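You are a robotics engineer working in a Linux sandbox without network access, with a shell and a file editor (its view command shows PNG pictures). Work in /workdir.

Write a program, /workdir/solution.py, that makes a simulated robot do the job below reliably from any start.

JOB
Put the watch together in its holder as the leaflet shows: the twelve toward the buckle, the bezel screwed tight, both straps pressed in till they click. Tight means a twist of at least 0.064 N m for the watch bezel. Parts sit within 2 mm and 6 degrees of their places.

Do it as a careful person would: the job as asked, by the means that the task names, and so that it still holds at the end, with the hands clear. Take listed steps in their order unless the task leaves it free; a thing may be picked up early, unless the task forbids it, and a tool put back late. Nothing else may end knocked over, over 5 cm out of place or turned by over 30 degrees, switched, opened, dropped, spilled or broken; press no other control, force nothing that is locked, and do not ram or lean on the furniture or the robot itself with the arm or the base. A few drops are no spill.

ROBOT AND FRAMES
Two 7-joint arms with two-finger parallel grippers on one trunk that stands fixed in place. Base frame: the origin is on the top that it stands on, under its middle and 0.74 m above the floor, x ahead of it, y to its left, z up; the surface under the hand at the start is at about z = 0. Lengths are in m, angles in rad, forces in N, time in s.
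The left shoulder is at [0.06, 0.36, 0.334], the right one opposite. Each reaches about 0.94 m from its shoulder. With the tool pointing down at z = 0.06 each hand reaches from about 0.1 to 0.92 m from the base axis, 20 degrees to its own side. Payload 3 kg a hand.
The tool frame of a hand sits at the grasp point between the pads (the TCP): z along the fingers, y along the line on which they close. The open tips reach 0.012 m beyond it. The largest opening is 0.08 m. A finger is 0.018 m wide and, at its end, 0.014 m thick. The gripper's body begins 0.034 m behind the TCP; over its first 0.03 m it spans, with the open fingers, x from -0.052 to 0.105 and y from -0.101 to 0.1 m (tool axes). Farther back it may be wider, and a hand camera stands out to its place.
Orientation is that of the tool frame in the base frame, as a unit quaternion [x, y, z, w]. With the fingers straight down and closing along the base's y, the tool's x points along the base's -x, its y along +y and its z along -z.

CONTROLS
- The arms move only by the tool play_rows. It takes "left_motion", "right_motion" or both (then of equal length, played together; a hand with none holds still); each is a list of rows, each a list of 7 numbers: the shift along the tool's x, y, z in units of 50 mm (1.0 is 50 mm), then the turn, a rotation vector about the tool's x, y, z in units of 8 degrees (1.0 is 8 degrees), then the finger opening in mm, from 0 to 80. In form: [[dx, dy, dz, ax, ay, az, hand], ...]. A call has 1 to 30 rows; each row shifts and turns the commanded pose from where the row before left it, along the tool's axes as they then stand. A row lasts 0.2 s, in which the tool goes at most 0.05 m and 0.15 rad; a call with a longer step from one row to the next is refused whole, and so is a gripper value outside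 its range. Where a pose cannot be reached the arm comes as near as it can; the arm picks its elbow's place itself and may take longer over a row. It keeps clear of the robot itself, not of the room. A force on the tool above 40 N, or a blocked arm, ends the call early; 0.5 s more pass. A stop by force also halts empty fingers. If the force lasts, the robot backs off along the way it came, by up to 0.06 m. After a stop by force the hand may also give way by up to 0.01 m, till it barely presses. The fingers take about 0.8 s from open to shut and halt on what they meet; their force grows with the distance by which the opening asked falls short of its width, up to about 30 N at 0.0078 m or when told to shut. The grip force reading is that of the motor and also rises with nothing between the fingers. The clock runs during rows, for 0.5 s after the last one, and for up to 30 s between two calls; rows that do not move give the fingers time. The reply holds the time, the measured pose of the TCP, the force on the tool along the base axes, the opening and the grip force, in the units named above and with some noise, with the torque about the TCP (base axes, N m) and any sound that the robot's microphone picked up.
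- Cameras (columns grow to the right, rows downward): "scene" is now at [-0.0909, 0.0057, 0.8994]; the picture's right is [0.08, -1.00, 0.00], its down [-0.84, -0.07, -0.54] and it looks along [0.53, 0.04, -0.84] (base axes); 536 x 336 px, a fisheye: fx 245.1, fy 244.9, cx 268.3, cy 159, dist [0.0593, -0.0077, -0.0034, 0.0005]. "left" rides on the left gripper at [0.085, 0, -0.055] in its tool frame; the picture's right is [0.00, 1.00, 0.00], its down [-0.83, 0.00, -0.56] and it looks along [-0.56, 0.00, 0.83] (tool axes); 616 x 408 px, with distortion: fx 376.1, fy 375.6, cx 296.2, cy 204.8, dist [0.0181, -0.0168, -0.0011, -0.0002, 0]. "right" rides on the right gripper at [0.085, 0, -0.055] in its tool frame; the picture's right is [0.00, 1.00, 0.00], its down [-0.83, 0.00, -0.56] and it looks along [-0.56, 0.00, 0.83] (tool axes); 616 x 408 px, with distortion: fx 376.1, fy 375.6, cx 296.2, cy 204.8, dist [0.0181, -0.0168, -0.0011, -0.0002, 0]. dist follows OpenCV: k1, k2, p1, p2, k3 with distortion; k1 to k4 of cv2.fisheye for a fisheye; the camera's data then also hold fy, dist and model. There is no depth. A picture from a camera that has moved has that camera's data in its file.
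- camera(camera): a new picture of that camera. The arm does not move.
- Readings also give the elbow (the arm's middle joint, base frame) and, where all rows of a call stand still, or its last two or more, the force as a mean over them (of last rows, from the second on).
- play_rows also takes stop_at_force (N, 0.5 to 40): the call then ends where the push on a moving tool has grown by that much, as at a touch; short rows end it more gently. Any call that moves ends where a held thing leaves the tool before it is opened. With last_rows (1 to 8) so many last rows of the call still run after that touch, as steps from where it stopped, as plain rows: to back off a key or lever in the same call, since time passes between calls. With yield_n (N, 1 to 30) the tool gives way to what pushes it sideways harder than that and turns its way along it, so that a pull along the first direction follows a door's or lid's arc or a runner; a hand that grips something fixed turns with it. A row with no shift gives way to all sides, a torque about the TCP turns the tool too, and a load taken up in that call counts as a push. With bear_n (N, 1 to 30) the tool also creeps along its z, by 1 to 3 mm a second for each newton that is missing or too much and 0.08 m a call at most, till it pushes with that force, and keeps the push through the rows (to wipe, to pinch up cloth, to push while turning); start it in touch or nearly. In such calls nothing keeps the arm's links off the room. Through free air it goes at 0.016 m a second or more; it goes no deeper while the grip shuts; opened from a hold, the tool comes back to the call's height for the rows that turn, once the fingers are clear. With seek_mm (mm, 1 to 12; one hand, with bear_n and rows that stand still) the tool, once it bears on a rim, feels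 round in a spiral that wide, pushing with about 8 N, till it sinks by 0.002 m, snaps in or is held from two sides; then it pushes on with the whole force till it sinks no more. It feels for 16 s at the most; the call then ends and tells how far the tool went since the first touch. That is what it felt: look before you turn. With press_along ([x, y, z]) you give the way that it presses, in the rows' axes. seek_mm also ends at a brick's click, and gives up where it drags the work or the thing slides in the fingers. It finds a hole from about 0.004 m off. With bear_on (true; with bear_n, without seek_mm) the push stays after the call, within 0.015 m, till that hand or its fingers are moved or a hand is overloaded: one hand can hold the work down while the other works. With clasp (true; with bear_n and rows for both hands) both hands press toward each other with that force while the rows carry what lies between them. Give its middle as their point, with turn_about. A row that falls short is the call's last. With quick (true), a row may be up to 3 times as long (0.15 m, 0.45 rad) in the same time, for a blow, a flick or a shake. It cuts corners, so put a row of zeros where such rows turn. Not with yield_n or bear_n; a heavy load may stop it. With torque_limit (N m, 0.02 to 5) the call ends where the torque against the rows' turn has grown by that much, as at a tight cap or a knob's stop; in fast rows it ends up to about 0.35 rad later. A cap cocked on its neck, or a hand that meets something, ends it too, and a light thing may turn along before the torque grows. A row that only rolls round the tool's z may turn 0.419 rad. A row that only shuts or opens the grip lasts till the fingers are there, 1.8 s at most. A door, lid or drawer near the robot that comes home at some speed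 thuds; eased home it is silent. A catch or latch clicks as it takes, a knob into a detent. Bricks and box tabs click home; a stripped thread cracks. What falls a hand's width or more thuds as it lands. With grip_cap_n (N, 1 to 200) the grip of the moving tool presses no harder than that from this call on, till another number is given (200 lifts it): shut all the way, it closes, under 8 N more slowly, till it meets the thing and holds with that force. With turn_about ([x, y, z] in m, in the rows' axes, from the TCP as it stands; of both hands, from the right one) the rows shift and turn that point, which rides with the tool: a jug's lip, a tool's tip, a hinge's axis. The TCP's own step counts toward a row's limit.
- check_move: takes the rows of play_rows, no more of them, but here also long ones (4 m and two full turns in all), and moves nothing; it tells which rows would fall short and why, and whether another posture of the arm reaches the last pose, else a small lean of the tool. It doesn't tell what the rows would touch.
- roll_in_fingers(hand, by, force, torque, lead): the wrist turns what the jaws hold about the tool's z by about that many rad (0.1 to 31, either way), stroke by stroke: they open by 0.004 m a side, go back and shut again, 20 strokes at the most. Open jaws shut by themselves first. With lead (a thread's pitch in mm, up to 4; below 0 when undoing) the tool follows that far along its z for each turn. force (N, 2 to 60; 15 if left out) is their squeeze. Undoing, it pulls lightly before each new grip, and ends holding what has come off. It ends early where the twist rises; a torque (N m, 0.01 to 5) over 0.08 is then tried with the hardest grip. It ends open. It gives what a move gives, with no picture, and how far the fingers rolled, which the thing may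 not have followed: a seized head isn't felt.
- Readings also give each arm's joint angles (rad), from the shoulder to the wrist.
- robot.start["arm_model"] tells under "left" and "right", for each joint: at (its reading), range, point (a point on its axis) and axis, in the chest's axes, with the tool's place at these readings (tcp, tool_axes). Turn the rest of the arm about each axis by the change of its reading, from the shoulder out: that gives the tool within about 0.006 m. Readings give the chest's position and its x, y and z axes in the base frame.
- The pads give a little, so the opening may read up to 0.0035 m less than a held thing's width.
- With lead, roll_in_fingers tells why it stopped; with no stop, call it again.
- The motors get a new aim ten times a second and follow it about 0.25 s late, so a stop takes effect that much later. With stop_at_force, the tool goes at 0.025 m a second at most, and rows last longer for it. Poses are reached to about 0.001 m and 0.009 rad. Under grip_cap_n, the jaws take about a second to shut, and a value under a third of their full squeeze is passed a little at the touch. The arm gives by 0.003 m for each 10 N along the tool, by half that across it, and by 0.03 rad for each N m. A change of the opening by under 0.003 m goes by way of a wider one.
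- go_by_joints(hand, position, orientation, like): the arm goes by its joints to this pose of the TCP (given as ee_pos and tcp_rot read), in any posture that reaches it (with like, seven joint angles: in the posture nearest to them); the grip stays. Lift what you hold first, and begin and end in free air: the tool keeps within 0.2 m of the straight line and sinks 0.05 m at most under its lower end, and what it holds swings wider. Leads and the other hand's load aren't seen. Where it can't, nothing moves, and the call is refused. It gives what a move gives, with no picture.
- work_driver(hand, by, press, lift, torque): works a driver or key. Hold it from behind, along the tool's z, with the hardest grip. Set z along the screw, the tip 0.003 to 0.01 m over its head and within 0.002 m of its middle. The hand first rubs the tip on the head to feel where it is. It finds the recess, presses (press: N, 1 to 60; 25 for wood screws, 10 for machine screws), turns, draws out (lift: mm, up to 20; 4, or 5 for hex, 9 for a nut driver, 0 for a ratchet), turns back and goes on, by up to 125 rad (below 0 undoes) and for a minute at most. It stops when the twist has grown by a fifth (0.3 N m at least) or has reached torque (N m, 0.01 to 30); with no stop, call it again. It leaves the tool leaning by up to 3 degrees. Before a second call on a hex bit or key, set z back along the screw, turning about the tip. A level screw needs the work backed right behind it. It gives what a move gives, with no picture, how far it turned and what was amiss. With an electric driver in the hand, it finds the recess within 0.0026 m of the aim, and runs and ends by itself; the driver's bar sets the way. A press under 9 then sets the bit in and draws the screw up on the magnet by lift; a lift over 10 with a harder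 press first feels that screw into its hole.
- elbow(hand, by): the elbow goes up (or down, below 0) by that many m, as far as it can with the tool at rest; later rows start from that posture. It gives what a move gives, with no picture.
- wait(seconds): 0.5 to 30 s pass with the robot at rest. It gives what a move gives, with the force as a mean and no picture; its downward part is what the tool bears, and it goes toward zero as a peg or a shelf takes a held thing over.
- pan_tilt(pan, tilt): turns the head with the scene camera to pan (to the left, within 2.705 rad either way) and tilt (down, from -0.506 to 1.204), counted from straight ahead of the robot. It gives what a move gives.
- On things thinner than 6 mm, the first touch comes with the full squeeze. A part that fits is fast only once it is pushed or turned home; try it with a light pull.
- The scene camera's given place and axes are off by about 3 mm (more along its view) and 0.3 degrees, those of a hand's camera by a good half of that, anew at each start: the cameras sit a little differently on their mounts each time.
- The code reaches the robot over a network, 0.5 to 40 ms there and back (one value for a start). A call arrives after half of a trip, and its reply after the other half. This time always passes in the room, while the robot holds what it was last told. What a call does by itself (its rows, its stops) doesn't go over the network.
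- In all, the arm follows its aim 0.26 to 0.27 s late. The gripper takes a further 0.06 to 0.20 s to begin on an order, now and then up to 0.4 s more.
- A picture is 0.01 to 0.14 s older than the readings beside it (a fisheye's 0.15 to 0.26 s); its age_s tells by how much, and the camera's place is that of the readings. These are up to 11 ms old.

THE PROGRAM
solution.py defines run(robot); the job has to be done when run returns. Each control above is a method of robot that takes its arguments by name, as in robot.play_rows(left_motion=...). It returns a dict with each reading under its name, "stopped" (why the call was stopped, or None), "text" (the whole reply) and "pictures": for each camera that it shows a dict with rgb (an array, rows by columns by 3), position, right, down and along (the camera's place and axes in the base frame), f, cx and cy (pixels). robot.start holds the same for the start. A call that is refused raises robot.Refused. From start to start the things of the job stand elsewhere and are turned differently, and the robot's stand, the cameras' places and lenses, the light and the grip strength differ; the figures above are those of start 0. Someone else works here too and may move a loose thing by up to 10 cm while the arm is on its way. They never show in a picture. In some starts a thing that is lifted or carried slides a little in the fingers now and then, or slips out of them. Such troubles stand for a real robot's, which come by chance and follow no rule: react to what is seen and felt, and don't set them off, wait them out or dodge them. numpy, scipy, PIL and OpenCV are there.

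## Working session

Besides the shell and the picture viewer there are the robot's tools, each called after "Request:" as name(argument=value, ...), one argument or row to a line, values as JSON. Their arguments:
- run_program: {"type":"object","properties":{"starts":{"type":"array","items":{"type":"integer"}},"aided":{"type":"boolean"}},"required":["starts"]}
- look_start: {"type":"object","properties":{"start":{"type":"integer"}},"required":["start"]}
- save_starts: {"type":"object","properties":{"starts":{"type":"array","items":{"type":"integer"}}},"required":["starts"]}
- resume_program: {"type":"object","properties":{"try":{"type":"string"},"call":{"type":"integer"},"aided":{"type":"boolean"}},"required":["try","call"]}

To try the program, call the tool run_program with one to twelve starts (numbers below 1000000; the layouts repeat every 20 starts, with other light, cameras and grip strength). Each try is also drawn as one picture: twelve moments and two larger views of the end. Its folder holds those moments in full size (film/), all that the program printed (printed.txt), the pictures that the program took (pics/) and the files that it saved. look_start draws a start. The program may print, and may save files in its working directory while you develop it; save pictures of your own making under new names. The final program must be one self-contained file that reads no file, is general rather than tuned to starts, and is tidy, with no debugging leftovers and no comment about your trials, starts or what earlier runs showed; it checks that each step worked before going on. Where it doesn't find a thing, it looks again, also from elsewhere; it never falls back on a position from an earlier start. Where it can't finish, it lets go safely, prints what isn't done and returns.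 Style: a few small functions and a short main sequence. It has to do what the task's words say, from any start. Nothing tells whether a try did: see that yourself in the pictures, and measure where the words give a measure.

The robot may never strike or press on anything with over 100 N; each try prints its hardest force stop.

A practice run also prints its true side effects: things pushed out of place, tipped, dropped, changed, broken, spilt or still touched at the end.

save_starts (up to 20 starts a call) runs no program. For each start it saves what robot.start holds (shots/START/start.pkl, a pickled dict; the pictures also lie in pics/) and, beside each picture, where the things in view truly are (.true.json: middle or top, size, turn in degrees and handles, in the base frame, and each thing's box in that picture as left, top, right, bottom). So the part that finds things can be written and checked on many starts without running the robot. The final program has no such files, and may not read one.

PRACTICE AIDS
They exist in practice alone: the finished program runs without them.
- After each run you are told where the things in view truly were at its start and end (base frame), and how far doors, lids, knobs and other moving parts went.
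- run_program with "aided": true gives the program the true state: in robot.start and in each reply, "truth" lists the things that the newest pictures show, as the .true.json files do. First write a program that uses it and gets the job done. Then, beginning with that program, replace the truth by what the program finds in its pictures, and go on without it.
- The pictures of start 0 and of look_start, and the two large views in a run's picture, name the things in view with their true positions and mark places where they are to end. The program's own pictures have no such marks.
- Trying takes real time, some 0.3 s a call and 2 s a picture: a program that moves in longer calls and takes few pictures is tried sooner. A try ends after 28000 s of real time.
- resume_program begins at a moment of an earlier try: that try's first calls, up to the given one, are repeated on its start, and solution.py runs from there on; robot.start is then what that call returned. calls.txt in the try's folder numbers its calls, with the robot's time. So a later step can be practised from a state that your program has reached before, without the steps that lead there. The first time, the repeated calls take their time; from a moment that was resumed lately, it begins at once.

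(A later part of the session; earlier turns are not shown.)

```bash
cd /workdir; cat src/f_steps.py src/g_main.py; cat dev/harness.py dev/exp_turn.py
```

```text
# ---------------------------------------------------------------- picking up and carrying

def tips_at(tool, height):
    """The tool moved up or down till the lowest corner of its fingertips is at this height."""
    lowest = carried(np.array([(9 * MM, 0, TIP), (-9 * MM, 0, TIP)]), tool)[:, 2].min()
    return pose(z=height - lowest) @ tool


def clash(bench, tool, opening, obstacles):
    """By how many mm the open fingers would reach into the obstacles, or the gripper's body among them or into the leaflet."""
    x, y, z = carried(obstacles, inverse(tool)).T / MM
    under = (np.abs(x) < 10.5) & (np.abs(np.abs(y) - opening / 2 - 7) < 8.5)
    ahead, _, above = (carried(BODY, tool) - bench.middle).T / MM
    return max(0, *(TIP / MM - z[under]), *(30 - above), *(ahead - np.polyval(LEAFLET, above)))


def grasps(bench, part, frame, obstacles):
    """Tool poses that take the part as it lies at this frame, each after its rank; the first figure tells how badly it fits (0 is well).

    The fingers point down and close level. On a stand they may lean away from the leaflet; for a slanting part they reach deeper."""
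    bottom = carried(part.outline[:, :3] * (1, 1, 0), frame)[:, 2].min()
    floor = min(bottom, bench.case.frame[2, 3] + FLOOR)
    ways = []
    for choice, grip in enumerate(part.grips):
        for turn in part.turns:
            hold = frame @ pose(*np.multiply(grip, MM), turn=turn * DEG * UP)
            tips = raised(level(hold), -5 * np.sin(slant(frame)))
            tips = at_height(tips, max(tips[2, 3], floor - 1 * MM)) @ FLIP
            for lean in (0, 5, 10) if bottom > floor + 8 * MM else (0,):
                tool = tips @ pose(turn=(-np.sign(tips[0, 1]) * lean * DEG, 0, 0)) @ pose(z=-TIP)
                flaws = round(abs(hold[2, 1]) / 0.5) + round(clash(bench, tool, part.width + 14, obstacles) / 5)
                ways.append(((flaws, choice, lean), tool))
    return ways


def misfit(bench, part, frame, obstacles):
    return min(rank[0] for rank, _ in grasps(bench, part, frame, obstacles))


def grasp_routes(bench, arm, part):
    """Ways to take a part to its seat, the best first."""
    ways = []
    for rank, pick in grasps(bench, part, part.frame, bench.obstacles(part)):
        put = bench.seat(part) @ inverse(level(part.frame)) @ pick
        ways.append(((*rank, arm.strain(pick) + arm.strain(put)),
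                     [at_height(pick, HOVER), pick, at_height(pick, HOVER), at_height(put, HOVER), put]))
    return [route for _, route in sorted(ways, key=lambda way: way[0])]


def close_on(arm, part):
    arm.grip(0, grip_cap_n=part.squeeze)
    if not -3 < arm.read('opening') / MM - part.width < 5:
        arm.grip(part.width + 14)
        part.frame = None
        raise Trouble('the fingers did not close on it')


def pick_up(bench, part):
    over, grasp = bench.choose(lambda arm: grasp_routes(bench, arm, part))[:2]
    arm = bench.arm
    arm.width = part.width + 14
    arm.move(over)
    if not part.shows(arm.look(), leeway=2.5):
        raise Trouble('it is no longer there')
    if arm.feel(grasp):
        if arm.tool()[2, 3] > grasp[2, 3] + 7 * MM:
            bench.bumps.append(carried(MM * np.array([(0, side * (arm.width / 2 + 7), 12) for side in (-1, 1)]), arm.tool()))
            raise Trouble('something is in the way of the fingers')
        grasp = at_height(grasp, arm.tool()[2, 3] + 0.5 * MM)
    arm.settle(grasp, (1.0, 0.5, 0.7))
    close_on(arm, part)
    held = inverse(arm.tool()) @ part.frame
    part.held, arm.load = pose(y=-carried(np.array([(place(inverse(held))[0], 0, MM)]), held)[0, 1]) @ held, part
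    if arm.feel(raised(arm.tool(), 10), force=5):
        arm.let_go()
        raise Trouble('it is caught on something')


def aim(bench, part):
    """Carries the part over its seat; gives the tool pose that seats it, from a fresh look at the case and at the part in the fingers."""
    arm = bench.arm
    arm.rise(HOVER)
    arm.move(at_height(bench.seat(part) @ inverse(part.held), HOVER))
    views = [arm.look()]
    if not bench.case.shows(views[0].without(part.points(arm.tool() @ part.held)).without(carried(HEAD, bench.case.frame)), leeway=1.2):
        views = bench.view_case()
    views = [view.seen_from(arm.mount) for view in views]
    spread = within((2.5, 0.5, 2.5), (1.5, 6, 0 if part.round else 2))
    held, quality = fit(part.outline, views, part.held, spread, pivot=pose(z=0.8 * TIP))
    if quality > max(0.5, score(part.outline, views, part.held[None])[0] + 0.1):
        part.held = held
    return bench.seat(part) @ inverse(part.held)


def approach(arm, tool, tolerance, tries=12):
    arm.move(at_height(tool, max(HOVER, tool[2, 3] + 6 * MM)), raised(tool, 6), step=0.02)
    arm.settle(raised(tool, 6), 1.2)
    arm.move(tool, step=2 * MM)
    arm.settle(tool, tolerance, tries)


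def lay_down(arm, frame):
    """Lowers the held part to this frame, or till it touches, and lets it go."""
    tool = frame @ inverse(arm.load.held)
    arm.rise(HOVER)
    arm.move(at_height(tool, HOVER))
    arm.settle(at_height(tool, HOVER), 1.2)
    arm.feel(tool, force=2.5, step=2 * MM)
    arm.let_go()


# ---------------------------------------------------------------- parts that have fallen

def lay_flat(bench, part):
    """Sets a part that hangs aslant in the fingers on a bare spot, where it comes to lie flat."""
    arm, obstacles = bench.arm, cKDTree(bench.obstacles(part)[:, :2])
    spots = [bench.case.frame @ spot for spot in CLEARINGS]
    spot = min(spots, key=lambda spot: (obstacles.query(place(spot)[:2])[0] < 30 * MM, apart(spot, arm.tool())))
    lay_down(arm, tips_at(pose(*place(spot) - place(arm.tool())) @ arm.tool(), spot[2, 3] + 1 * MM) @ part.held)
    part.frame = at_height(level(part.frame), spot[2, 3])


def way_out(bench, part, pad):
    """A short chain of small shifts for the pad on the part, which brings it past the obstacles to where it can be grasped.

    The part follows only about half as far as the pad goes, so where there is room the chain is gone twice."""
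    flat, obstacles = level(part.frame), bench.obstacles(part)
    both = np.vstack([carried(part.outline[:, :3] - 4 * MM * part.outline[:, 3:6], flat), pad])
    tree = cKDTree(obstacles[obstacles[:, 2] > part.points(part.frame)[:, 2].mean() + 1 * MM, :2])
    queue, seen = [(0, [(0, 0)])], set()

    def shift(cell):
        return pose(*flat[:3, :2] @ cell * 5 * MM)

    def scrape(cell, points=both):
        return np.sum(tree.query(carried(points, shift(cell))[:, :2])[0] < 3 * MM)

    @cache
    def open_at(cell):
        return misfit(bench, part, shift(cell) @ flat, obstacles) == 0

    while queue and len(seen) < 2000:
        cost, path = heappop(queue)
        x, y = path[-1]
        if (x, y) not in seen and shift((x, y))[0, 3] < 8 * MM:          # never on toward the leaflet
            seen.add((x, y))
            if len(path) > 3 and not scrape((x, y)) and all(open_at((x + i, y + j)) for i, j in ((0, 0), (2, 0), (-2, 0), (0, 1), (0, -1))):
                again = takewhile(lambda cell: not scrape(cell, pad), [(x + i, y + j) for i, j in path[1:]])
                return [shift(cell) for cell in [*path, *again][:20]]
            for cell in ((x + 1, y), (x - 1, y), (x, y + 1), (x, y - 1)):
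                heappush(queue, (cost + 1 + 2 * scrape(cell), path + [cell]))
    raise Trouble('it is hemmed in')


def drag(bench, part):
    """Draws a part that the fingers cannot get round into the open, under their shut tips."""
    obstacles, floor = bench.obstacles(part), bench.case.frame[2, 3] + FLOOR
    middle = at_height(level(part.frame @ pose(*part.outline[:, :3].mean(axis=0))), floor)
    tools = [middle @ pose(y=side * MM) @ spin(turn * DEG) @ FLIP @ pose(z=-TIP) for side in (0, 5, -5, 9, -9) for turn in (90, 270, 0, 180)]
    tools.sort(key=lambda tool: round(clash(bench, tool, 0, obstacles) / 4))
    over, low = bench.choose(lambda arm: [[at_height(tool, HOVER), tool] for tool in tools if arm.strain(tool) < 120 * DEG])
    arm, shifts = bench.arm, way_out(bench, part, carried(flat_top((-8, 8), (-13, 13), 0), low))
    arm.width = 0.0
    arm.move(over)
    arm.settle(over, 1.0)
    arm.feel(raised(low, -8), force=2.5, step=2 * MM)
    arm.play(arm.rows([shift @ arm.tool() for shift in shifts], step=2.6 * MM), bear_n=3)
    part.frame = pose(*place(shifts[-1]) / 2) @ level(part.frame)


def take_over(bench, part):
    """The idle hand takes a strap from behind, clear of the fingers that hold it, and is the working one from then on."""
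    giver, taker = bench.arm, bench.idle
    frame = giver.tool() @ part.held @ pose(z=2.5 * MM, turn=(np.pi, 0, 0))
    holds = [pose(*np.multiply(grip, MM), turn=turn * DEG * UP) @ FLIP @ pose(z=-TIP) for grip in part.grips for turn in part.turns]
    tool = frame @ min(holds, key=lambda hold: (abs(place(inverse(giver.tool()) @ frame @ hold)[0]) < 26 * MM,
                                                round(taker.strain(bench.seat(part) @ hold))))
    taker.present(tool @ pose(z=-0.08))
    taker.width = part.width + 20
    taker.move(tool @ pose(z=-0.03))
    if taker.feel(tool):
        raise Trouble('the hands are in each other\'s way')
    taker.settle(tool, (1.0, 0.5, 1.0))
    close_on(taker, part)
    giver.let_go()
    part.frame, part.held, taker.load = None, inverse(taker.tool()) @ frame, part
    bench.arm, bench.idle = taker, giver


def turn_over(bench, part):
    """Turns a strap face up by passing it from hand to hand."""
    sign = bench.arm.sign
    bench.arm.rise(0.3)
    bench.arm.present(tool_at(MEETING, sign * 90 * DEG, tilt=(sign * 90 * DEG, 0, 0)))
    try:
        take_over(bench, part)
    finally:
        bench.idle.play(bench.idle.rows([bench.idle.tool() @ pose(z=-0.06)], step=0.015))
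        bench.idle.park()
        bench.arm.come(bench.middle + STATIONS[0])


# ---------------------------------------------------------------- the parts that lie loose in the case

def drop_in(bench, part):
    """The fingers do not fit into the case, so they let the part go just over its mouth."""
    low = tips_at(aim(bench, part), bench.case.frame[2, 3] + 1.5 * MM)
    approach(bench.arm, raised(low, 3), (0.8, 0.8, 1.5))
    if not bench.arm.feel(low, step=1.5 * MM):
        bench.arm.settle(low, (0.8, 0.8, 1.0))
    bench.arm.let_go()


def over_case(bench, yaw, millimetres):
    return tips_at(tool_at(place(bench.case.frame), yaw * DEG), bench.case.frame[2, 3] + millimetres * MM)


def nudge(bench, part):
    """Draws the fingertips together just over the mouth, to push in a part that hangs on its edge."""
    bench.view_case()
    arm = bench.arm
    for yaw in (45, 135):
        tool = over_case(bench, arm.sign * yaw, 1.2)
        arm.width = 72.0
        approach(arm, raised(tool, 10), 1.0)
        if not arm.feel(tool, step=1.5 * MM):
            arm.settle(tool, (1.0, 1.0, 0.4))
        arm.grip(36, grip_cap_n=3)
        arm.grip(50)
        arm.rise()


def looks_seated(bench, part):
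    views = bench.view_case()
    frame, quality = fit(part.inset, views, bench.seat(part), within(0.7, (0, 0, 0 if part.round else 3)))
    error = inverse(bench.seat(part)) @ frame
    return quality > GOOD and np.linalg.norm(place(error)) < 2 * MM and abs(split(error)[1]) < 4 * DEG


def feels_seated(bench, part):
    """The glass hardly shows, so the shut fingers feel whether its top is level with the mouth."""
    bench.view_case()
    arm = bench.arm
    arm.width = 0.0
    flush = over_case(bench, arm.sign * 90, 0)
    approach(arm, raised(flush, 7), 1.0)
    arm.feel(raised(flush, -3), force=2.5, step=1 * MM)
    top = arm.tool()[2, 3] - flush[2, 3]
    arm.rise()
    arm.grip(60)
    return -0.9 * MM < top < 1.7 * MM


# ---------------------------------------------------------------- the bezel and the straps

def screw_on(bench, part):
    arm, tool = bench.arm, aim(bench, part)
    approach(arm, raised(tool, 7), (0.4, 0.4, 1.0), tries=25)
    arm.play([], rest=10, bear_n=4)
    if arm.tool()[2, 3] > raised(tool, 4.5)[2, 3]:
        raise Trouble('it does not go onto the thread')
    arm.let_go()
    tighten(bench, part)


def tighten(bench, part):
    """Turns the bezel clockwise till two strokes have met the twist. The light grip slides before the thread can strip."""
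    bench.arm.rise(HOVER)
    start, end = bench.choose(lambda arm: [[over_case(bench, arm.sign * middle + yaw, -1) for yaw in (70, -70)] for middle in (90, 120, 150)])
    arm, stops = bench.arm, 0
    arm.width = part.width + 14
    approach(arm, raised(start, 8), 1.0)
    for _ in range(12):
        arm.move(start)
        arm.settle(start, (0.5, 0.4, 0.8))
        close_on(arm, part)
        stroke = arm.rows([pose(*place(arm.tool()) - place(end)) @ end], step=MM)
        if 'torque' in str(arm.play(stroke, torque_limit=TIGHT, bear_n=2)):
            stops += 1
            arm.play(arm.rows([arm.tool() @ spin(15 * DEG)], step=MM, turn=0.06))       # a stop lets the wrist spring back a little
        arm.grip(part.width + 14)
        if stops == 2:
            part.fast = True
            return
    raise Trouble('it does not get tight')


def press_in(bench, part):
    """Presses the rolled end down between the lugs till it clicks. That takes a square hold, so a strap is first laid on its bar."""
    arm, seat = bench.arm, bench.seat(part)
    square = slant(FLIP @ part.held) < 4 * DEG and abs(place(inverse(part.held))[0] / MM - part.grips[0][0]) < 4
    on_bar = part.frame is not None and apart(part.frame, seat) < 25 * MM
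    if on_bar and fit(STITCHES, bench.views, part.frame, within((0, 0.4, 0.4), (1, 0, 0.3)), rounds=10)[1] < 0.25:
        return turn_over(bench, part)
    if not (on_bar and square):
        return lay_down(arm, seat @ pose(x=12 * MM))
    tool, clicks = seat @ inverse(part.held), arm.clicks
    try:
        arm.grip(0, grip_cap_n=25)
        arm.move(raised(tool, 5.5), step=2 * MM)
        arm.settle(raised(tool, 5.5), (0.5, 0.3, 0.7), tries=25)
        arm.feel(raised(tool, -3), force=5, step=1.5 * MM)
        if arm.clicks == clicks:
            arm.play([], rest=3, bear_n=6, seek_mm=3)
    finally:
        part.fast = arm.clicks > clicks
    arm.let_go()


def is_tight(bench, part):
    return part.fast and looks_seated(bench, part)


def is_clicked(bench, part):
    frame, quality = fit(part.outline, bench.view_case(), bench.seat(part), within(1.0, 2))
    return part.fast and quality > 0.5 and apart(frame, bench.seat(part)) < 4 * MM


# ---------------------------------------------------------------- the job

def watch_parts():
    """The parts in the order of the leaflet."""
    loose = dict(mount=drop_in, mend=nudge, leeway=12)
    strap = dict(mount=press_in, check=is_clicked, grips=[(x, 0, -4) for x in (24, 40, 10, 68, 83)], width=20, turns=(0, 180))
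    lugs = pose(25 * MM, 0, -10 * MM)
    return [
        Thing('spacer ring', SPACER, round_top(16), SPACER_INSET, pose(z=-9 * MM), check=looks_seated, round=True, **loose),
        Thing('movement', DIAL, round_top(11), DIAL_INSET, pose(z=-9 * MM), check=looks_seated, grips=[(0, 0, 1)], **loose),
        Thing('dial rim', RIM, round_top(16.5), RIM, pose(z=-4 * MM), check=looks_seated, round=True, **loose),
        Thing('glass', GLASS, round_top(11), None, pose(z=-2 * MM), check=feels_seated, round=True, **loose),
        Thing('bezel', BEZEL, round_top(22), BEZEL, pose(z=-5 * MM), screw_on, is_tight, tighten, leeway=1.5, round=True, grips=[(0, 0, 3.3)], width=47),
        Thing('buckle strap', BUCKLE_STRAP, flat_top((4, 60), (-6, 6), 0), None, lugs, **strap),
        Thing('long strap', LONG_STRAP, flat_top((6, 97), (-6, 6), 0), None, spin(np.pi) @ lugs, **strap)]


def attempt(bench, part):
    """One go at a part from wherever it is: in the hand, nearly in its seat, or somewhere on the board."""
    def nearly_seated():
        return part.frame is not None and apart(part.frame, bench.seat(part)) < part.leeway * MM

    if not bench.arm.load:
        if nearly_seated() or not bench.locate(part) or nearly_seated():
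            part.frame = None
            if part.mend is None:
                raise Trouble('it is not in sight')
            return part.mend(bench, part)
        if misfit(bench, part, part.frame, bench.obstacles(part)) > (2 if part.mend else 0):
            return drag(bench, part)
        pick_up(bench, part)
        if part.mend and slant(part.frame) > 8 * DEG:
            return lay_flat(bench, part)
    part.mount(bench, part)


@contextmanager
def noted(part):
    try:
        yield
    except Trouble as trouble:
        print(f'{part.name}: {trouble}')


def assemble(bench, part):
    bench.arm.misses = bench.idle.misses = 0
    for _ in range(20):
        with noted(part):
            if not part.fast:
                attempt(bench, part)
        with noted(part):
            bench.arm.rise(HOVER)
            if not bench.arm.load and part.check(bench, part):
                part.frame = bench.seat(part)
                return
    raise Trouble(f'the {part.name} could not be fitted')


def run(robot):
    parts = watch_parts()
    bench, undone = Bench(robot, parts), list(parts)
    try:
        bench.prepare()
        while undone:
            assemble(bench, undone[0])
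            undone.pop(0)
        print('The watch is together.')
    except (Trouble, robot.Refused) as trouble:
        print(f'Stopped: {trouble}. Not done: {", ".join(part.name for part in undone)}.')
    try:
        if bench.arm.load:
            lay_flat(bench, bench.arm.load)
        bench.arm.park()
    except (Trouble, robot.Refused) as trouble:
        print(f'The hand could not be drawn back: {trouble}.')


# ======== development harness
import pickle as _pickle, time as _time, sys as _sys, re as _re
_KNOWN = _re.compile(r'(t|left_.*?|right_.*?|chest .*?|head pan, tilt|.* joints allow .*?):')
np.set_printoptions(suppress=True, linewidth=220, precision=1, sign=' ')
_LOG = open('log.txt', 'w'); _SHOTS = []; _ST = dict(n=0, truth={}, truth_now={}, t=0, pics=0)
def _log(*a): print(f"[{_ST['n']:3d} {_ST['t']:4.0f}s]", *a, file=_LOG, flush=True)
def _desc(f):
    t, y = split(f if f[2, 2] > 0 else f @ FLIP); return np.r_[place(f) * 1000, t[:2] / DEG, y / DEG]
class _Spy:
    def __init__(s, r): s._r = r; s.start = r.start; s.Refused = r.Refused
    def __getattr__(s, k):
        def call(**kw):
            _ST['n'] += 1
            out = getattr(s._r, k)(**kw)
            _ST['t'] = out.get('t', _ST['t'])
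            extra = [l for l in str(out.get('text')).split('\n') if l and not l.startswith('stops so far') and not _KNOWN.match(l)]
            if extra and k not in ('check_move', 'camera') and not out.get('stopped') or 'limit' in str(out.get('stopped')): _log('    TEXT', k, out.get('stopped'), extra)
            if k == 'check_move' and 'every row is in reach' not in out['text']: _log('    CHECK', [a for a in kw], out['text'][:300])
            if out.get('stopped') or out.get('heard') or _ST.get('torque'):
                _ST['torque'] = 'torque grew' in (out.get('stopped') or '')
                side = 'left' if 'left_motion' in kw or kw.get('hand') == 'left' else 'right'
                _log('   ', k, (out.get('stopped') or '').replace('the force on the tool changed by as much as was asked', 'TOUCH').split(';')[0][:90], 'HEARD', out.get('heard'), np.array(out[side + '_ee_pos']) * 1000, out[side + '_force'], out[side + '_ft_torque'], out[side + '_opening'], np.array(out[side + '_joint angles']))
            for t in out.get('truth') or []:
                if 'size' in t and 'leaflet' not in t['name']:
                    v = np.r_[np.array(t['centre']) * 1000, t['yaw'], t['tilt']]
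                    _ST['truth_now'][t['name']] = v
                    if t['name'] not in _ST['truth'] or np.abs(v - _ST['truth'][t['name']]).max() > 1.1:
                        if t['name'] in _ST['truth']: _log('        truth', t['name'], v)
                        _ST['truth'][t['name']] = v
            return out
        return call
def _name(E): return next((k for k, v in globals().items() if v is E and k.isupper()), '?')
_fit = fit
def fit(edges, views, guess, spread, pivot=None, **kw):
    f, q = _fit(edges, views, guess, spread, pivot, **kw)
    if 'count' not in kw:
        d = inverse(guess) @ f
        hand = pivot is not None and edges is not OPEN_PADS
        _log('  fit', _name(edges), 'IN HAND' if hand else _desc(f), f'q={q:.2f}', 'moved', (place(f) - place(guess)) * 1000,
             (guess[:3, :3] @ Rotation.from_matrix(d[:3, :3]).as_rotvec()) / DEG, f'q0={score(edges, views, guess[None])[0]:.2f}')
        _SHOTS.append(dict(fit=_name(edges), views=[v.picture.get('_id') for v in views], guess=guess, frame=f, hand=hand, q=q, n=_ST['n']))
    return f, q
_look = Arm.look
def _look2(self):
    v = _look(self); v.picture['_id'] = len(_SHOTS)
    p = dict(v.picture); p['rgb'] = cv2.imencode('.png', p['rgb'])[1]
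    _SHOTS.append(dict(pic=p, load=self.load and self.load.name, held=self.load and self.load.held, truth=dict(_ST['truth_now']), tool=self.tool(), mount=self.mount, opening=self.read('opening'), side=self.side, n=_ST['n']))
    return v
Arm.look = _look2
def _wrap(owner, name):
    f = owner[name] if isinstance(owner, dict) else getattr(owner, name)
    def g(*a, **k):
        n0 = _ST['n']
        if name not in ('settle', 'feel', 'grip'): _log('>', name, *[x.name for x in a if isinstance(x, Thing)])
        r = f(*a, **k)
        if name in ('settle', 'feel'): _log('   ', name, a[0].side, _ST['n'] - n0, 'calls, err', place(inverse(a[1]) @ a[0].tool()) * 1000, 'at', _desc(a[0].tool()), r or '')
        elif name == 'grip': _log('    grip', a[1], a[0].read('opening'), a[0].read('finger_force'), a[0].read('force'), a[0].read('ft_torque'), a[0].side, np.array(a[0].read('joint angles')))
        elif name in ('come', 'present'): _log('   ', a[0].side, np.array(a[0].read('joint angles')))
        elif isinstance(r, (bool, np.bool_)): _log('<', name, r)
        elif name == 'way_out': _log('<', name, *[place(x)[:2] * 1000 for x in r[::2]])
        elif name == 'search': _log('<', name, *[_desc(x) for x in r[:2]])
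        return r
    if isinstance(owner, dict): owner[name] = g
    else: setattr(owner, name, g)
for _n in ('settle', 'feel', 'grip', 'come', 'present'): _wrap(Arm, _n)
for _n in ('survey', 'search'): _wrap(Bench, _n)
for _n in ('pick_up', 'drop_in', 'nudge', 'looks_seated', 'feels_seated', 'screw_on', 'tighten', 'press_in', 'is_clicked', 'lay_down', 'drag', 'lay_flat', 'way_out', 'turn_over', 'take_over'): _wrap(globals(), _n)
_run = run
def run(robot):
    t0 = _time.time()
    try: _run(_Spy(robot))
    finally:
        _pickle.dump(_SHOTS, open('shots.pkl', 'wb'))
        print('last seen', *[f'{k}: {v}' for k, v in _ST['truth_now'].items()], sep='\n   ', file=_LOG, flush=True)
        print('calls', _ST['n'], 'robot s', round(_ST['t']), 'real s', round(_time.time() - t0))

# ======== experiment: turn a strap face down, then let the program put it right
def _run(robot):
    parts = watch_parts(); bench = Bench(robot, parts); bench.prepare()
    for part in parts[5:]:
        for k in range(4):
            with noted(part):
                if not bench.arm.load: bench.locate(part); pick_up(bench, part)
                turn_over(bench, part); press_in(bench, part); bench.arm.rise()
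                break
        assemble(bench, part)
    bench.arm.park()
```

```bash
cd /workdir; ls runs/050_start60; grep -n -i -E "go_by_joints|stopped|blocked|TEXT" runs/050_start60/log.txt | cut -c1-330 | head -60; cat dev/kin.py
```

```text
calls.txt
film
film.png
log.txt
pics
printed.txt
shots.pkl
solution.py
38:[ 31   78s]     go_by_joints stopped (left hand): the arm was blocked (forearm on something outside) HEARD None [ 429.7  160.1  461.3] [-0.2, -0.2, -0.6] [0.03, 0.02, 0.02] 0.08 [ 0.9 -0.7 -0.7  2.6  1.2  1.   0.3]
39:[ 32   79s]     TEXT play_rows None ['hardest press of base, trunk or arm so far: 69 N']
40:[ 33   82s]     TEXT go_by_joints None ['hardest press of base, trunk or arm so far: 69 N']
42:[ 34   85s]     TEXT go_by_joints None ['hardest press of base, trunk or arm so far: 69 N']
47:[ 35   89s]     TEXT go_by_joints None ['hardest press of base, trunk or arm so far: 69 N']
52:[ 36   93s]     go_by_joints stopped (left hand): the arm was blocked (forearm on something outside) HEARD None [ 431.5  163.   459.7] [0.3, 0.4, 0.4] [0.0, -0.01, 0.0] 0.08 [ 0.9 -0.7 -0.7  2.6  1.2  1.   0.3]
53:[ 37   95s]     TEXT play_rows None ['hardest press of base, trunk or arm so far: 74 N']
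54:[ 38   97s]     TEXT go_by_joints None ['hardest press of base, trunk or arm so far: 74 N']
56:[ 39  100s]     TEXT go_by_joints None ['hardest press of base, trunk or arm so far: 74 N']
61:[ 40  104s]     TEXT go_by_joints None ['hardest press of base, trunk or arm so far: 74 N']
66:[ 41  110s]     go_by_joints stopped (left hand): the arm was blocked (forearm on something outside) HEARD None [ 430.7  159.   457.1] [-0.4, -0.5, 0.2] [0.05, 0.01, 0.01] 0.08 [ 0.9 -0.7 -0.7  2.6  1.2  1.   0.3]
68:[ 42  111s]     TEXT play_rows None ['hardest press of base, trunk or arm so far: 76 N']
69:[ 43  114s]     TEXT go_by_joints None ['hardest press of base, trunk or arm so far: 76 N']
71:[ 44  117s]     TEXT go_by_joints None ['hardest press of base, trunk or arm so far: 76 N']
76:[ 45  121s]     TEXT go_by_joints None ['hardest press of base, trunk or arm so far: 76 N']
81:[ 46  124s]     go_by_joints stopped (left hand): the arm was blocked (forearm on something outside) HEARD None [ 428.9  159.8  461.8] [0.1, -0.4, -1.0] [0.0, 0.0, 0.01] 0.08 [ 0.9 -0.7 -0.7  2.6  1.2  1.   0.3]
83:[ 47  125s]     TEXT play_rows None ['hardest press of base, trunk or arm so far: 79 N']
84:[ 48  128s]     TEXT go_by_joints None ['hardest press of base, trunk or arm so far: 79 N']
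86:[ 49  131s]     TEXT go_by_joints None ['hardest press of base, trunk or arm so far: 79 N']
91:[ 50  136s]     TEXT play_rows None ['hardest press of base, trunk or arm so far: 79 N']
94:[ 51  140s]     TEXT play_rows None ['hardest press of base, trunk or arm so far: 79 N']
97:[ 52  142s]     TEXT play_rows None ['hardest press of base, trunk or arm so far: 79 N']
100:[ 53  143s]     TEXT play_rows None ['hardest press of base, trunk or arm so far: 79 N']
102:[ 54  144s]     TEXT play_rows None ['hardest press of base, trunk or arm so far: 79 N']
103:[ 56  145s]     TEXT play_rows None ['hardest press of base, trunk or arm so far: 79 N']
104:[ 58  147s]     TEXT play_rows None ['hardest press of base, trunk or arm so far: 79 N']
108:[ 60  149s]     TEXT play_rows None ['hardest press of base, trunk or arm so far: 79 N']
109:[ 61  152s]     TEXT go_by_joints None ['hardest press of base, trunk or arm so far: 79 N']
111:[ 62  154s]     TEXT go_by_joints None ['hardest press of base, trunk or arm so far: 79 N']
113:[ 64  156s]     TEXT play_rows None ['hardest press of base, trunk or arm so far: 79 N']
114:[ 66  157s]     TEXT play_rows None ['hardest press of base, trunk or arm so far: 79 N']
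117:[ 69  159s]     TEXT play_rows None ['hardest press of base, trunk or arm so far: 79 N']
119:[ 71  162s]     TEXT play_rows None ['hardest press of base, trunk or arm so far: 79 N']
121:[ 72  163s]     TEXT play_rows None ['hardest press of base, trunk or arm so far: 79 N']
123:[ 73  165s]     TEXT play_rows None ['hardest press of base, trunk or arm so far: 79 N']
125:[ 74  167s]     TEXT play_rows None ['hardest press of base, trunk or arm so far: 79 N']
130:[ 75  168s]     TEXT play_rows None ['hardest press of base, trunk or arm so far: 79 N']
132:[ 76  170s]     TEXT play_rows None ['hardest press of base, trunk or arm so far: 79 N']
134:[ 77  171s]     TEXT play_rows None ['hardest press of base, trunk or arm so far: 79 N']
136:[ 78  173s]     TEXT play_rows None ['heard: snap', 'hardest press of base, trunk or arm so far: 79 N']
140:[ 79  174s]     TEXT play_rows None ['hardest press of base, trunk or arm so far: 79 N']
142:[ 80  176s]     TEXT play_rows None ['hardest press of base, trunk or arm so far: 79 N']
144:[ 81  177s]     TEXT play_rows None ['hardest press of base, trunk or arm so far: 79 N']
145:[ 83  178s]     TEXT play_rows None ['hardest press of base, trunk or arm so far: 79 N']
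146:[ 85  179s]     TEXT play_rows None ['hardest press of base, trunk or arm so far: 79 N']
150:[ 88  181s]     TEXT play_rows None ['hardest press of base, trunk or arm so far: 79 N']
151:[ 90  182s]     TEXT play_rows None ['hardest press of base, trunk or arm so far: 79 N']
154:[ 93  185s]     TEXT play_rows None ['hardest press of base, trunk or arm so far: 79 N']
156:[ 95  189s]     TEXT play_rows None ['hardest press of base, trunk or arm so far: 79 N']
158:[ 96  190s]     TEXT play_rows None ['hardest press of base, trunk or arm so far: 79 N']
159:[ 97  190s]     TEXT play_rows None ['hardest press of base, trunk or arm so far: 79 N']
160:[ 98  191s]     TEXT play_rows None ['hardest press of base, trunk or arm so far: 79 N']
161:[ 99  192s]     TEXT play_rows None ['hardest press of base, trunk or arm so far: 79 N']
162:[100  193s]     TEXT play_rows None ['hardest press of base, trunk or arm so far: 79 N']
163:[101  194s]     TEXT play_rows None ['hardest press of base, trunk or arm so far: 79 N']
165:[102  196s]     TEXT play_rows None ['hardest press of base, trunk or arm so far: 79 N']
167:[103  198s]     TEXT play_rows None ['hardest press of base, trunk or arm so far: 79 N']
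171:[104  202s]     TEXT play_rows None ['hardest press of base, trunk or arm so far: 79 N']
174:[105  206s]     TEXT go_by_joints None ['hardest press of base, trunk or arm so far: 79 N']
179:[106  210s]     TEXT go_by_joints None ['hardest press of base, trunk or arm so far: 79 N']
from ld import *
from scipy.optimize import least_squares
S0=pickle.load(open('/workdir/shots/8/start.pkl','rb')); AM=S0['arm_model']
for m in AM.values():
    if isinstance(m,dict) and 'at' in m: m['joints']=[{k:m[k][i] for k in ('at','range','point','axis')} for i in range(7)]
def fk(side,q):
    m=AM[side]; J=m['joints'] if 'joints' in m else m
    T=np.eye(4); pts=[]
    for j,a in zip(J,q):
        p=np.array(j['point']); ax=np.array(j['axis'],float); ax/=np.linalg.norm(ax)
        pts.append((T@[*p,1])[:3]+[0,0,0.334])
        T=T@pose(*p)@pose(turn=ax*(a-j['at']))@pose(*-p)
    F=np.eye(4); F[:3,:3]=np.array(m['tool_axes']).T; F[:3,3]=m['tcp']
    return pose(z=0.334)@T@F, np.array(pts)
def ik(side,goal,q0,w=0.002):
    J=AM[side]['joints']; lo,hi=np.array([j['range'] for j in J]).T
    def r(q):
        F,_=fk(side,q); d=inverse(goal)@F
        return np.r_[place(d)*10,Rotation.from_matrix(d[:3,:3]).as_rotvec()*2,w*(q-q0)]
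    s=least_squares(r,np.clip(q0,lo+.01,hi-.01),bounds=(lo,hi)); return s.x,np.abs(s.fun[:6]).max()
if __name__=='__main__':
    print(AM['right'].keys() if isinstance(AM['right'],dict) else AM['right'])
    for j in AM['right']['joints']: print(j)
    for j in AM['left']['joints']: print(j['range'])
    print(fk('right',[1.1,0.3,-0.7,2.7,2.1,1.6,-1.]))
    for yaw in (0,90,180):
      for x,z in ((0.33,0.2),(0.37,0.2),(0.33,0.4),(0.33,0.5),(0.33,0.6),(0.38,0.4),(0.42,0.4),(0.46,0.42)):
        o=[]
        for back in (0,0.08):
            q,e=ik('right',tool_at((x,-back,z),yaw*DEG,(90*DEG,0,0)),np.array([0.9,0.3,-0.7,2.4,2.1,1.6,-1-yaw*DEG]))
            o+=[q,round(e,2),fk('right',q)[1][3]]
        print(yaw,x,z,*o)
```

```bash
cd /workdir; grep -v "hardest press of base, trunk or arm so far: .. N'\]$" runs/050_start60/log.txt | sed -n 28,150p | cut -c1-260; cat runs/050_start60/printed.txt
```

```text
[ 27   64s]     grip 0 0.0203 9.9 [0.7, 1.1, 0.2] [-0.02, 0.02, 0.03] right [ 0.8  0.4 -0.1  2.7 -0.2  0.  -0.7]
[ 28   66s]         truth buckle strap [ 367. -114.   34.  -89.    0.]
[ 28   66s]     feel right 1 calls, err [ 0.9 -0.4 -0.1] at [365.8 -92.7  38.2  -0.1  -4.8  89.9] 
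[ 28   66s] > turn_over buckle strap
[ 29   70s]         truth buckle strap [ 366. -115.  296.  -89.    0.]
[ 29   70s] > present
[ 30   74s]         truth buckle strap [ 371.    4.  359.   17.   90.]
[ 30   74s]     right [-0.1 -0.5  0.6  2.7  2.1  1.4 -2.3]
[ 30   74s] > take_over buckle strap
[ 30   74s] > present
[ 31   78s]     go_by_joints stopped (left hand): the arm was blocked (forearm on something outside) HEARD None [ 429.7  160.1  461.3] [-0.2, -0.2, -0.6] [0.03, 0.02, 0.02] 0.08 [ 0.9 -0.7 -0.7  2.6  1.2  1.   0.3]
[ 33   82s] > come
[ 34   85s]         truth buckle strap [354. -18. 335. -89.   5.]
[ 34   85s]     right [ 0.9 -0.2  0.   2.3  0.   1.1 -0.7]
[ 34   85s] > turn_over buckle strap
[ 34   85s] > present
[ 35   89s]         truth buckle strap [ 371.    5.  358.   10.   90.]
[ 35   89s]     right [-0.1 -0.5  0.6  2.7  2.1  1.4 -2.3]
[ 35   89s] > take_over buckle strap
[ 35   89s] > present
[ 36   93s]     go_by_joints stopped (left hand): the arm was blocked (forearm on something outside) HEARD None [ 431.5  163.   459.7] [0.3, 0.4, 0.4] [0.0, -0.01, 0.0] 0.08 [ 0.9 -0.7 -0.7  2.6  1.2  1.   0.3]
[ 38   97s] > come
[ 39  100s]         truth buckle strap [355. -18. 335. -89.   5.]
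[ 39  100s]     right [ 0.9 -0.2  0.   2.3  0.   1.1 -0.7]
[ 39  100s] > turn_over buckle strap
[ 39  100s] > present
[ 40  104s]         truth buckle strap [ 371.    4.  358.   29.   90.]
[ 40  104s]     right [-0.1 -0.5  0.6  2.7  2.1  1.4 -2.3]
[ 40  104s] > take_over buckle strap
[ 40  104s] > present
[ 41  110s]     go_by_joints stopped (left hand): the arm was blocked (forearm on something outside) HEARD None [ 430.7  159.   457.1] [-0.4, -0.5, 0.2] [0.05, 0.01, 0.01] 0.08 [ 0.9 -0.7 -0.7  2.6  1.2  1.   0.3]
[ 41  110s]         truth buckle strap [ 370.    4.  358.   31.   90.]
[ 43  114s] > come
[ 44  117s]         truth buckle strap [355. -18. 335. -89.   5.]
[ 44  117s]     right [ 0.9 -0.2  0.   2.3 -0.   1.1 -0.7]
[ 44  117s] > turn_over buckle strap
[ 44  117s] > present
[ 45  121s]         truth buckle strap [ 370.    5.  358.   29.   90.]
[ 45  121s]     right [-0.1 -0.5  0.6  2.7  2.1  1.4 -2.3]
[ 45  121s] > take_over buckle strap
[ 45  121s] > present
[ 46  124s]     go_by_joints stopped (left hand): the arm was blocked (forearm on something outside) HEARD None [ 428.9  159.8  461.8] [0.1, -0.4, -1.0] [0.0, 0.0, 0.01] 0.08 [ 0.9 -0.7 -0.7  2.6  1.2  1.   0.3]
[ 46  124s]         truth buckle strap [ 370.    5.  358.   32.   90.]
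[ 48  128s] > come
[ 49  131s]         truth buckle strap [355. -17. 336. -89.   5.]
[ 49  131s]     right [ 0.9 -0.2  0.   2.3 -0.   1.1 -0.7]
[ 49  131s] > press_in buckle strap
[ 49  131s] > lay_down
[ 50  136s]         truth buckle strap [237. -83.  71. -90.   1.]
[ 50  136s]     settle right 0 calls, err [ 0.1  1.2  0.1] at [236.2 -61.2  75.8   0.2  -5.   89.9] 
[ 51  140s]         truth buckle strap [238. -81.  36. -90.   0.]
[ 51  140s]     feel right 1 calls, err [-1.3 -0.4 -1.1] at [237.6 -59.8  40.   -0.2  -5.1  89.9] 
[ 52  142s]         truth buckle strap [238. -81.  33. -90.   0.]
[ 52  142s]     grip 32 0.0323 0.1 [-0.6, -0.6, -0.5] [-0.01, 0.03, 0.0] right [ 1.   0.2 -0.1  2.8 -0.8  0.1  0.1]
[ 53  143s] > is_clicked buckle strap
[ 59  147s]   fit CASE [237.8  -0.3  41.4   0.    0.  -90. ] q=0.94 moved [-0.2 -0.1  0.4] [ 0.   0.   0.1] q0=0.94
[ 59  147s]   fit BUCKLE_STRAP [237.5 -25.9  31.8   1.1  -0.1 -89.3] q=0.58 moved [-0.3 -0.7  0.4] [ 1.1 -0.1  0.7] q0=0.52
[ 59  147s] < is_clicked False
[ 61  152s] > come
[ 62  154s]     left [ 0.9 -0.3  0.   2.3 -0.   1.1 -0.7]
[ 67  157s]   fit BUCKLE_STRAP [237.7 -36.4  29.8  -0.4  -0.  -89.5] q=0.96 moved [-0.6 -0.5 -2.4] [-0.4  0.   0.5] q0=0.73
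[ 67  157s] > pick_up buckle strap
[ 70  159s]   fit BUCKLE_STRAP [238.  -36.4  29.8  -0.4  -0.  -89.7] q=0.96 moved [ 0.3 -0.   0. ] [ 0.  -0.  -0.2] q0=0.96
[ 71  162s]     feel left 1 calls, err [ 0.3  0.  -1.6] at [237.9 -60.1  39.5   0.2   0.  -89.4] 
[ 72  163s]     settle left 1 calls, err [ 0.3  0.1 -0.5] at [238.  -60.1  38.4   0.2   0.  -89.4] 
[ 73  165s]     grip 0 0.0203 9.6 [0.5, -0.2, 0.0] [0.0, 0.0, 0.04] left [ 1.   0.4  0.1  2.5 -0.2  0.3 -0.3]
[ 74  167s]         truth buckle strap [238. -81.  43. -89.   0.]
[ 74  167s]     feel left 1 calls, err [ 0.2  0.   0.5] at [238.  -59.8  47.7   0.2   0.  -89.4] 
[ 74  167s] > press_in buckle strap
[ 74  167s]   fit STITCHES [237.7 -36.4  30.5  -0.4   0.1 -89.7] q=0.61 moved [ 0.1  0.   0.7] [-0.   0.1 -0.1] q0=0.48
[ 75  168s]     grip 0 0.02 23.2 [0.2, 1.1, -0.4] [0.0, -0.02, -0.01] left [ 1.   0.4  0.1  2.5 -0.2  0.3 -0.3]
[ 76  170s]         truth buckle strap [238. -70.  41. -90.   1.]
[ 77  171s]     settle left 1 calls, err [-0.2 -0.2  0. ] at [237.6 -49.2  45.1   0.5   0.2 -89.9] 
[ 78  173s]     play_rows  HEARD snap [237.7 -49.6  38.4] [-0.3, 2.0, 4.8] [-0.03, 0.02, 0.05] 0.02 [ 1.   0.4  0.1  2.5 -0.2  0.2 -0.3]
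[ 78  173s]         truth buckle strap [238. -71.  34. -90.   0.]
[ 78  173s]     feel left 1 calls, err [-0.6 -0.1 -1.8] at [237.7 -49.6  38.4   0.5  -0.3 -89.8] 
[ 79  174s]     grip 32 0.0321 0.1 [-0.8, -1.1, 0.2] [0.01, 0.01, 0.01] left [ 1.   0.4  0.1  2.5 -0.2  0.2 -0.3]
[ 80  176s] > is_clicked buckle strap
[ 86  179s]   fit CASE [238.   -0.1  41.2   0.    0.  -90.4] q=0.93 moved [ 0.1  0.1 -0.2] [ 0.   0.  -0.4] q0=0.93
[ 86  179s]   fit BUCKLE_STRAP [237.6 -28.   31.1   1.   -0.4 -89.7] q=0.90 moved [-0.2 -2.9 -0.1] [ 1.  -0.4  0.7] q0=0.41
[ 86  179s] < is_clicked True
[ 91  182s]   fit LONG_STRAP [ 366.7   58.1   20.9    0.1    0.1   89.8] q=0.97 moved [-1.1  1.5 -1.3] [-0.3 -0.6 -0. ] q0=0.35
[ 91  182s] > pick_up long strap
[ 94  185s]   fit LONG_STRAP [ 367.1   58.    20.9    0.1    0.1   90. ] q=0.97 moved [ 0.3 -0.1 -0. ] [ 0.  -0.   0.2] q0=0.96
[ 95  189s]     feel left 1 calls, err [-1.  -0.4  0.3] at [365.4  81.1  28.5   0.1  -4.8 -90.6] 
[101  194s]     settle left 6 calls, err [ 0.2  0.5  0.6] at [366.3  82.3  28.3   0.1  -4.8 -90.6] 
[102  196s]     grip 0 0.0205 10.1 [0.1, 0.3, 0.1] [-0.02, 0.01, 0.01] left [ 0.8  0.4 -0.1  2.7 -0.3  0.1 -0.6]
[103  198s]         truth long watch strap [367. 111.  33. -90.   0.]
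[103  198s]     feel left 1 calls, err [ 0.1  0.2  0.1] at [366.5  82.4  38.1   0.1  -4.8 -90.6] 
[103  198s] > turn_over long strap
[104  202s]         truth long watch strap [366. 110. 294. -90.   0.]
[104  202s] > present
[105  206s]         truth long watch strap [370.  -5. 352. -51.  90.]
[105  206s]     left [-0.1 -0.5  0.6  2.7  2.1  1.4 -2.3]
[105  206s] > take_over long strap
[105  206s] > present
[106  210s]         truth long watch strap [370.  -5. 352. -48.  90.]
[106  210s]     right [ 1.4 -0.9 -1.   2.9  1.6  0.7  0.5]
[107  211s]         truth long watch strap [370.  -5. 352. -50.  90.]
[108  214s]         truth long watch strap [370.  -5. 352. -63.  90.]
[108  214s]     feel right 1 calls, err [ 0.4 -1.2  0.7] at [367.7 -12.2 337.   89.5  -8.1 -95.5] 
[110  215s]         truth long watch strap [370.  -5. 352. -71.  90.]
[112  217s]         truth long watch strap [370.  -5. 352. -73.  90.]
[113  218s]         truth long watch strap [370.  -5. 352. -80.  90.]
[114  219s]         truth long watch strap [370.  -5. 352. -84.  90.]
[115  220s]         truth long watch strap [370.  -5. 352. -82.  90.]
[115  220s]     settle right 7 calls, err [ 0.  -0.4  0.4] at [368.5 -12.6 336.6  89.5  -8.3 -95.5] 
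[116  222s]         truth long watch strap [370.  -5. 351. -25.  90.]
[116  222s]     grip 0 0.0187 10.0 [0.8, -0.6, -0.3] [-0.03, -0.02, 0.02] right [ 1.6 -0.6 -1.1  2.7  2.   0.7  0.4]
[117  223s]         truth long watch strap [369.  -5. 351. -19.  90.]
[117  223s]     grip 32 0.0328 0.0 [-0.3, 0.1, -0.3] [0.0, -0.02, -0.03] left [-0.1 -0.5  0.6  2.7  2.1  1.4 -2.3]
[119  228s]         truth long watch strap [369.  -5. 351. -21.  90.]
[119  228s] > come
[120  233s]         truth long watch strap [354. -11. 332. -90. 180.]
[120  233s]     right [ 0.9 -0.2 -0.   2.3 -0.   1.1 -0.7]
[120  233s] > press_in long strap
[120  233s] > lay_down
[121  238s]         truth long watch strap [236.  87.  68. -90. 179.]
[122  239s]         truth long watch strap [238.  89.  68. -90. 179.]
[122  239s]     settle right 1 calls, err [ 0.7  0.8  0.1] at [ 237.9  104.3   75.9    0.2    0.8   90. ] 
[123  244s]     play_rows stopped in row 20 (right hand): TOUCH HEARD None [ 240.5  104.5   40. ] [0.0, 0.4, 0.7] [-0.03, 0.01, -0.01] 0.0187 [ 1.1  0.4  0.1  2.4 -0.1  0.3 -0.3]
[123  244s]         truth long watch strap [240.  89.  32. -90. 179.]
[123  244s]     feel right 1 calls, err [ 0.5 -1.8 -1.4] at [ 240.5  104.5   40.     0.2    0.3   89.5] True
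buckle strap: the left arm was stopped (stopped (left hand): the arm was blocked (forearm on something outside); the commanded pose is now the measured one)
buckle strap: the left arm was stopped (stopped (left hand): the arm was blocked (forearm on something outside); the commanded pose is now the measured one)
buckle strap: the left arm was stopped (stopped (left hand): the arm was blocked (forearm on something outside); the commanded pose is now the measured one)
buckle strap: the left arm was stopped (stopped (left hand): the arm was blocked (forearm on something outside); the commanded pose is now the measured one)
calls 199 robot s 352 real s 497
```

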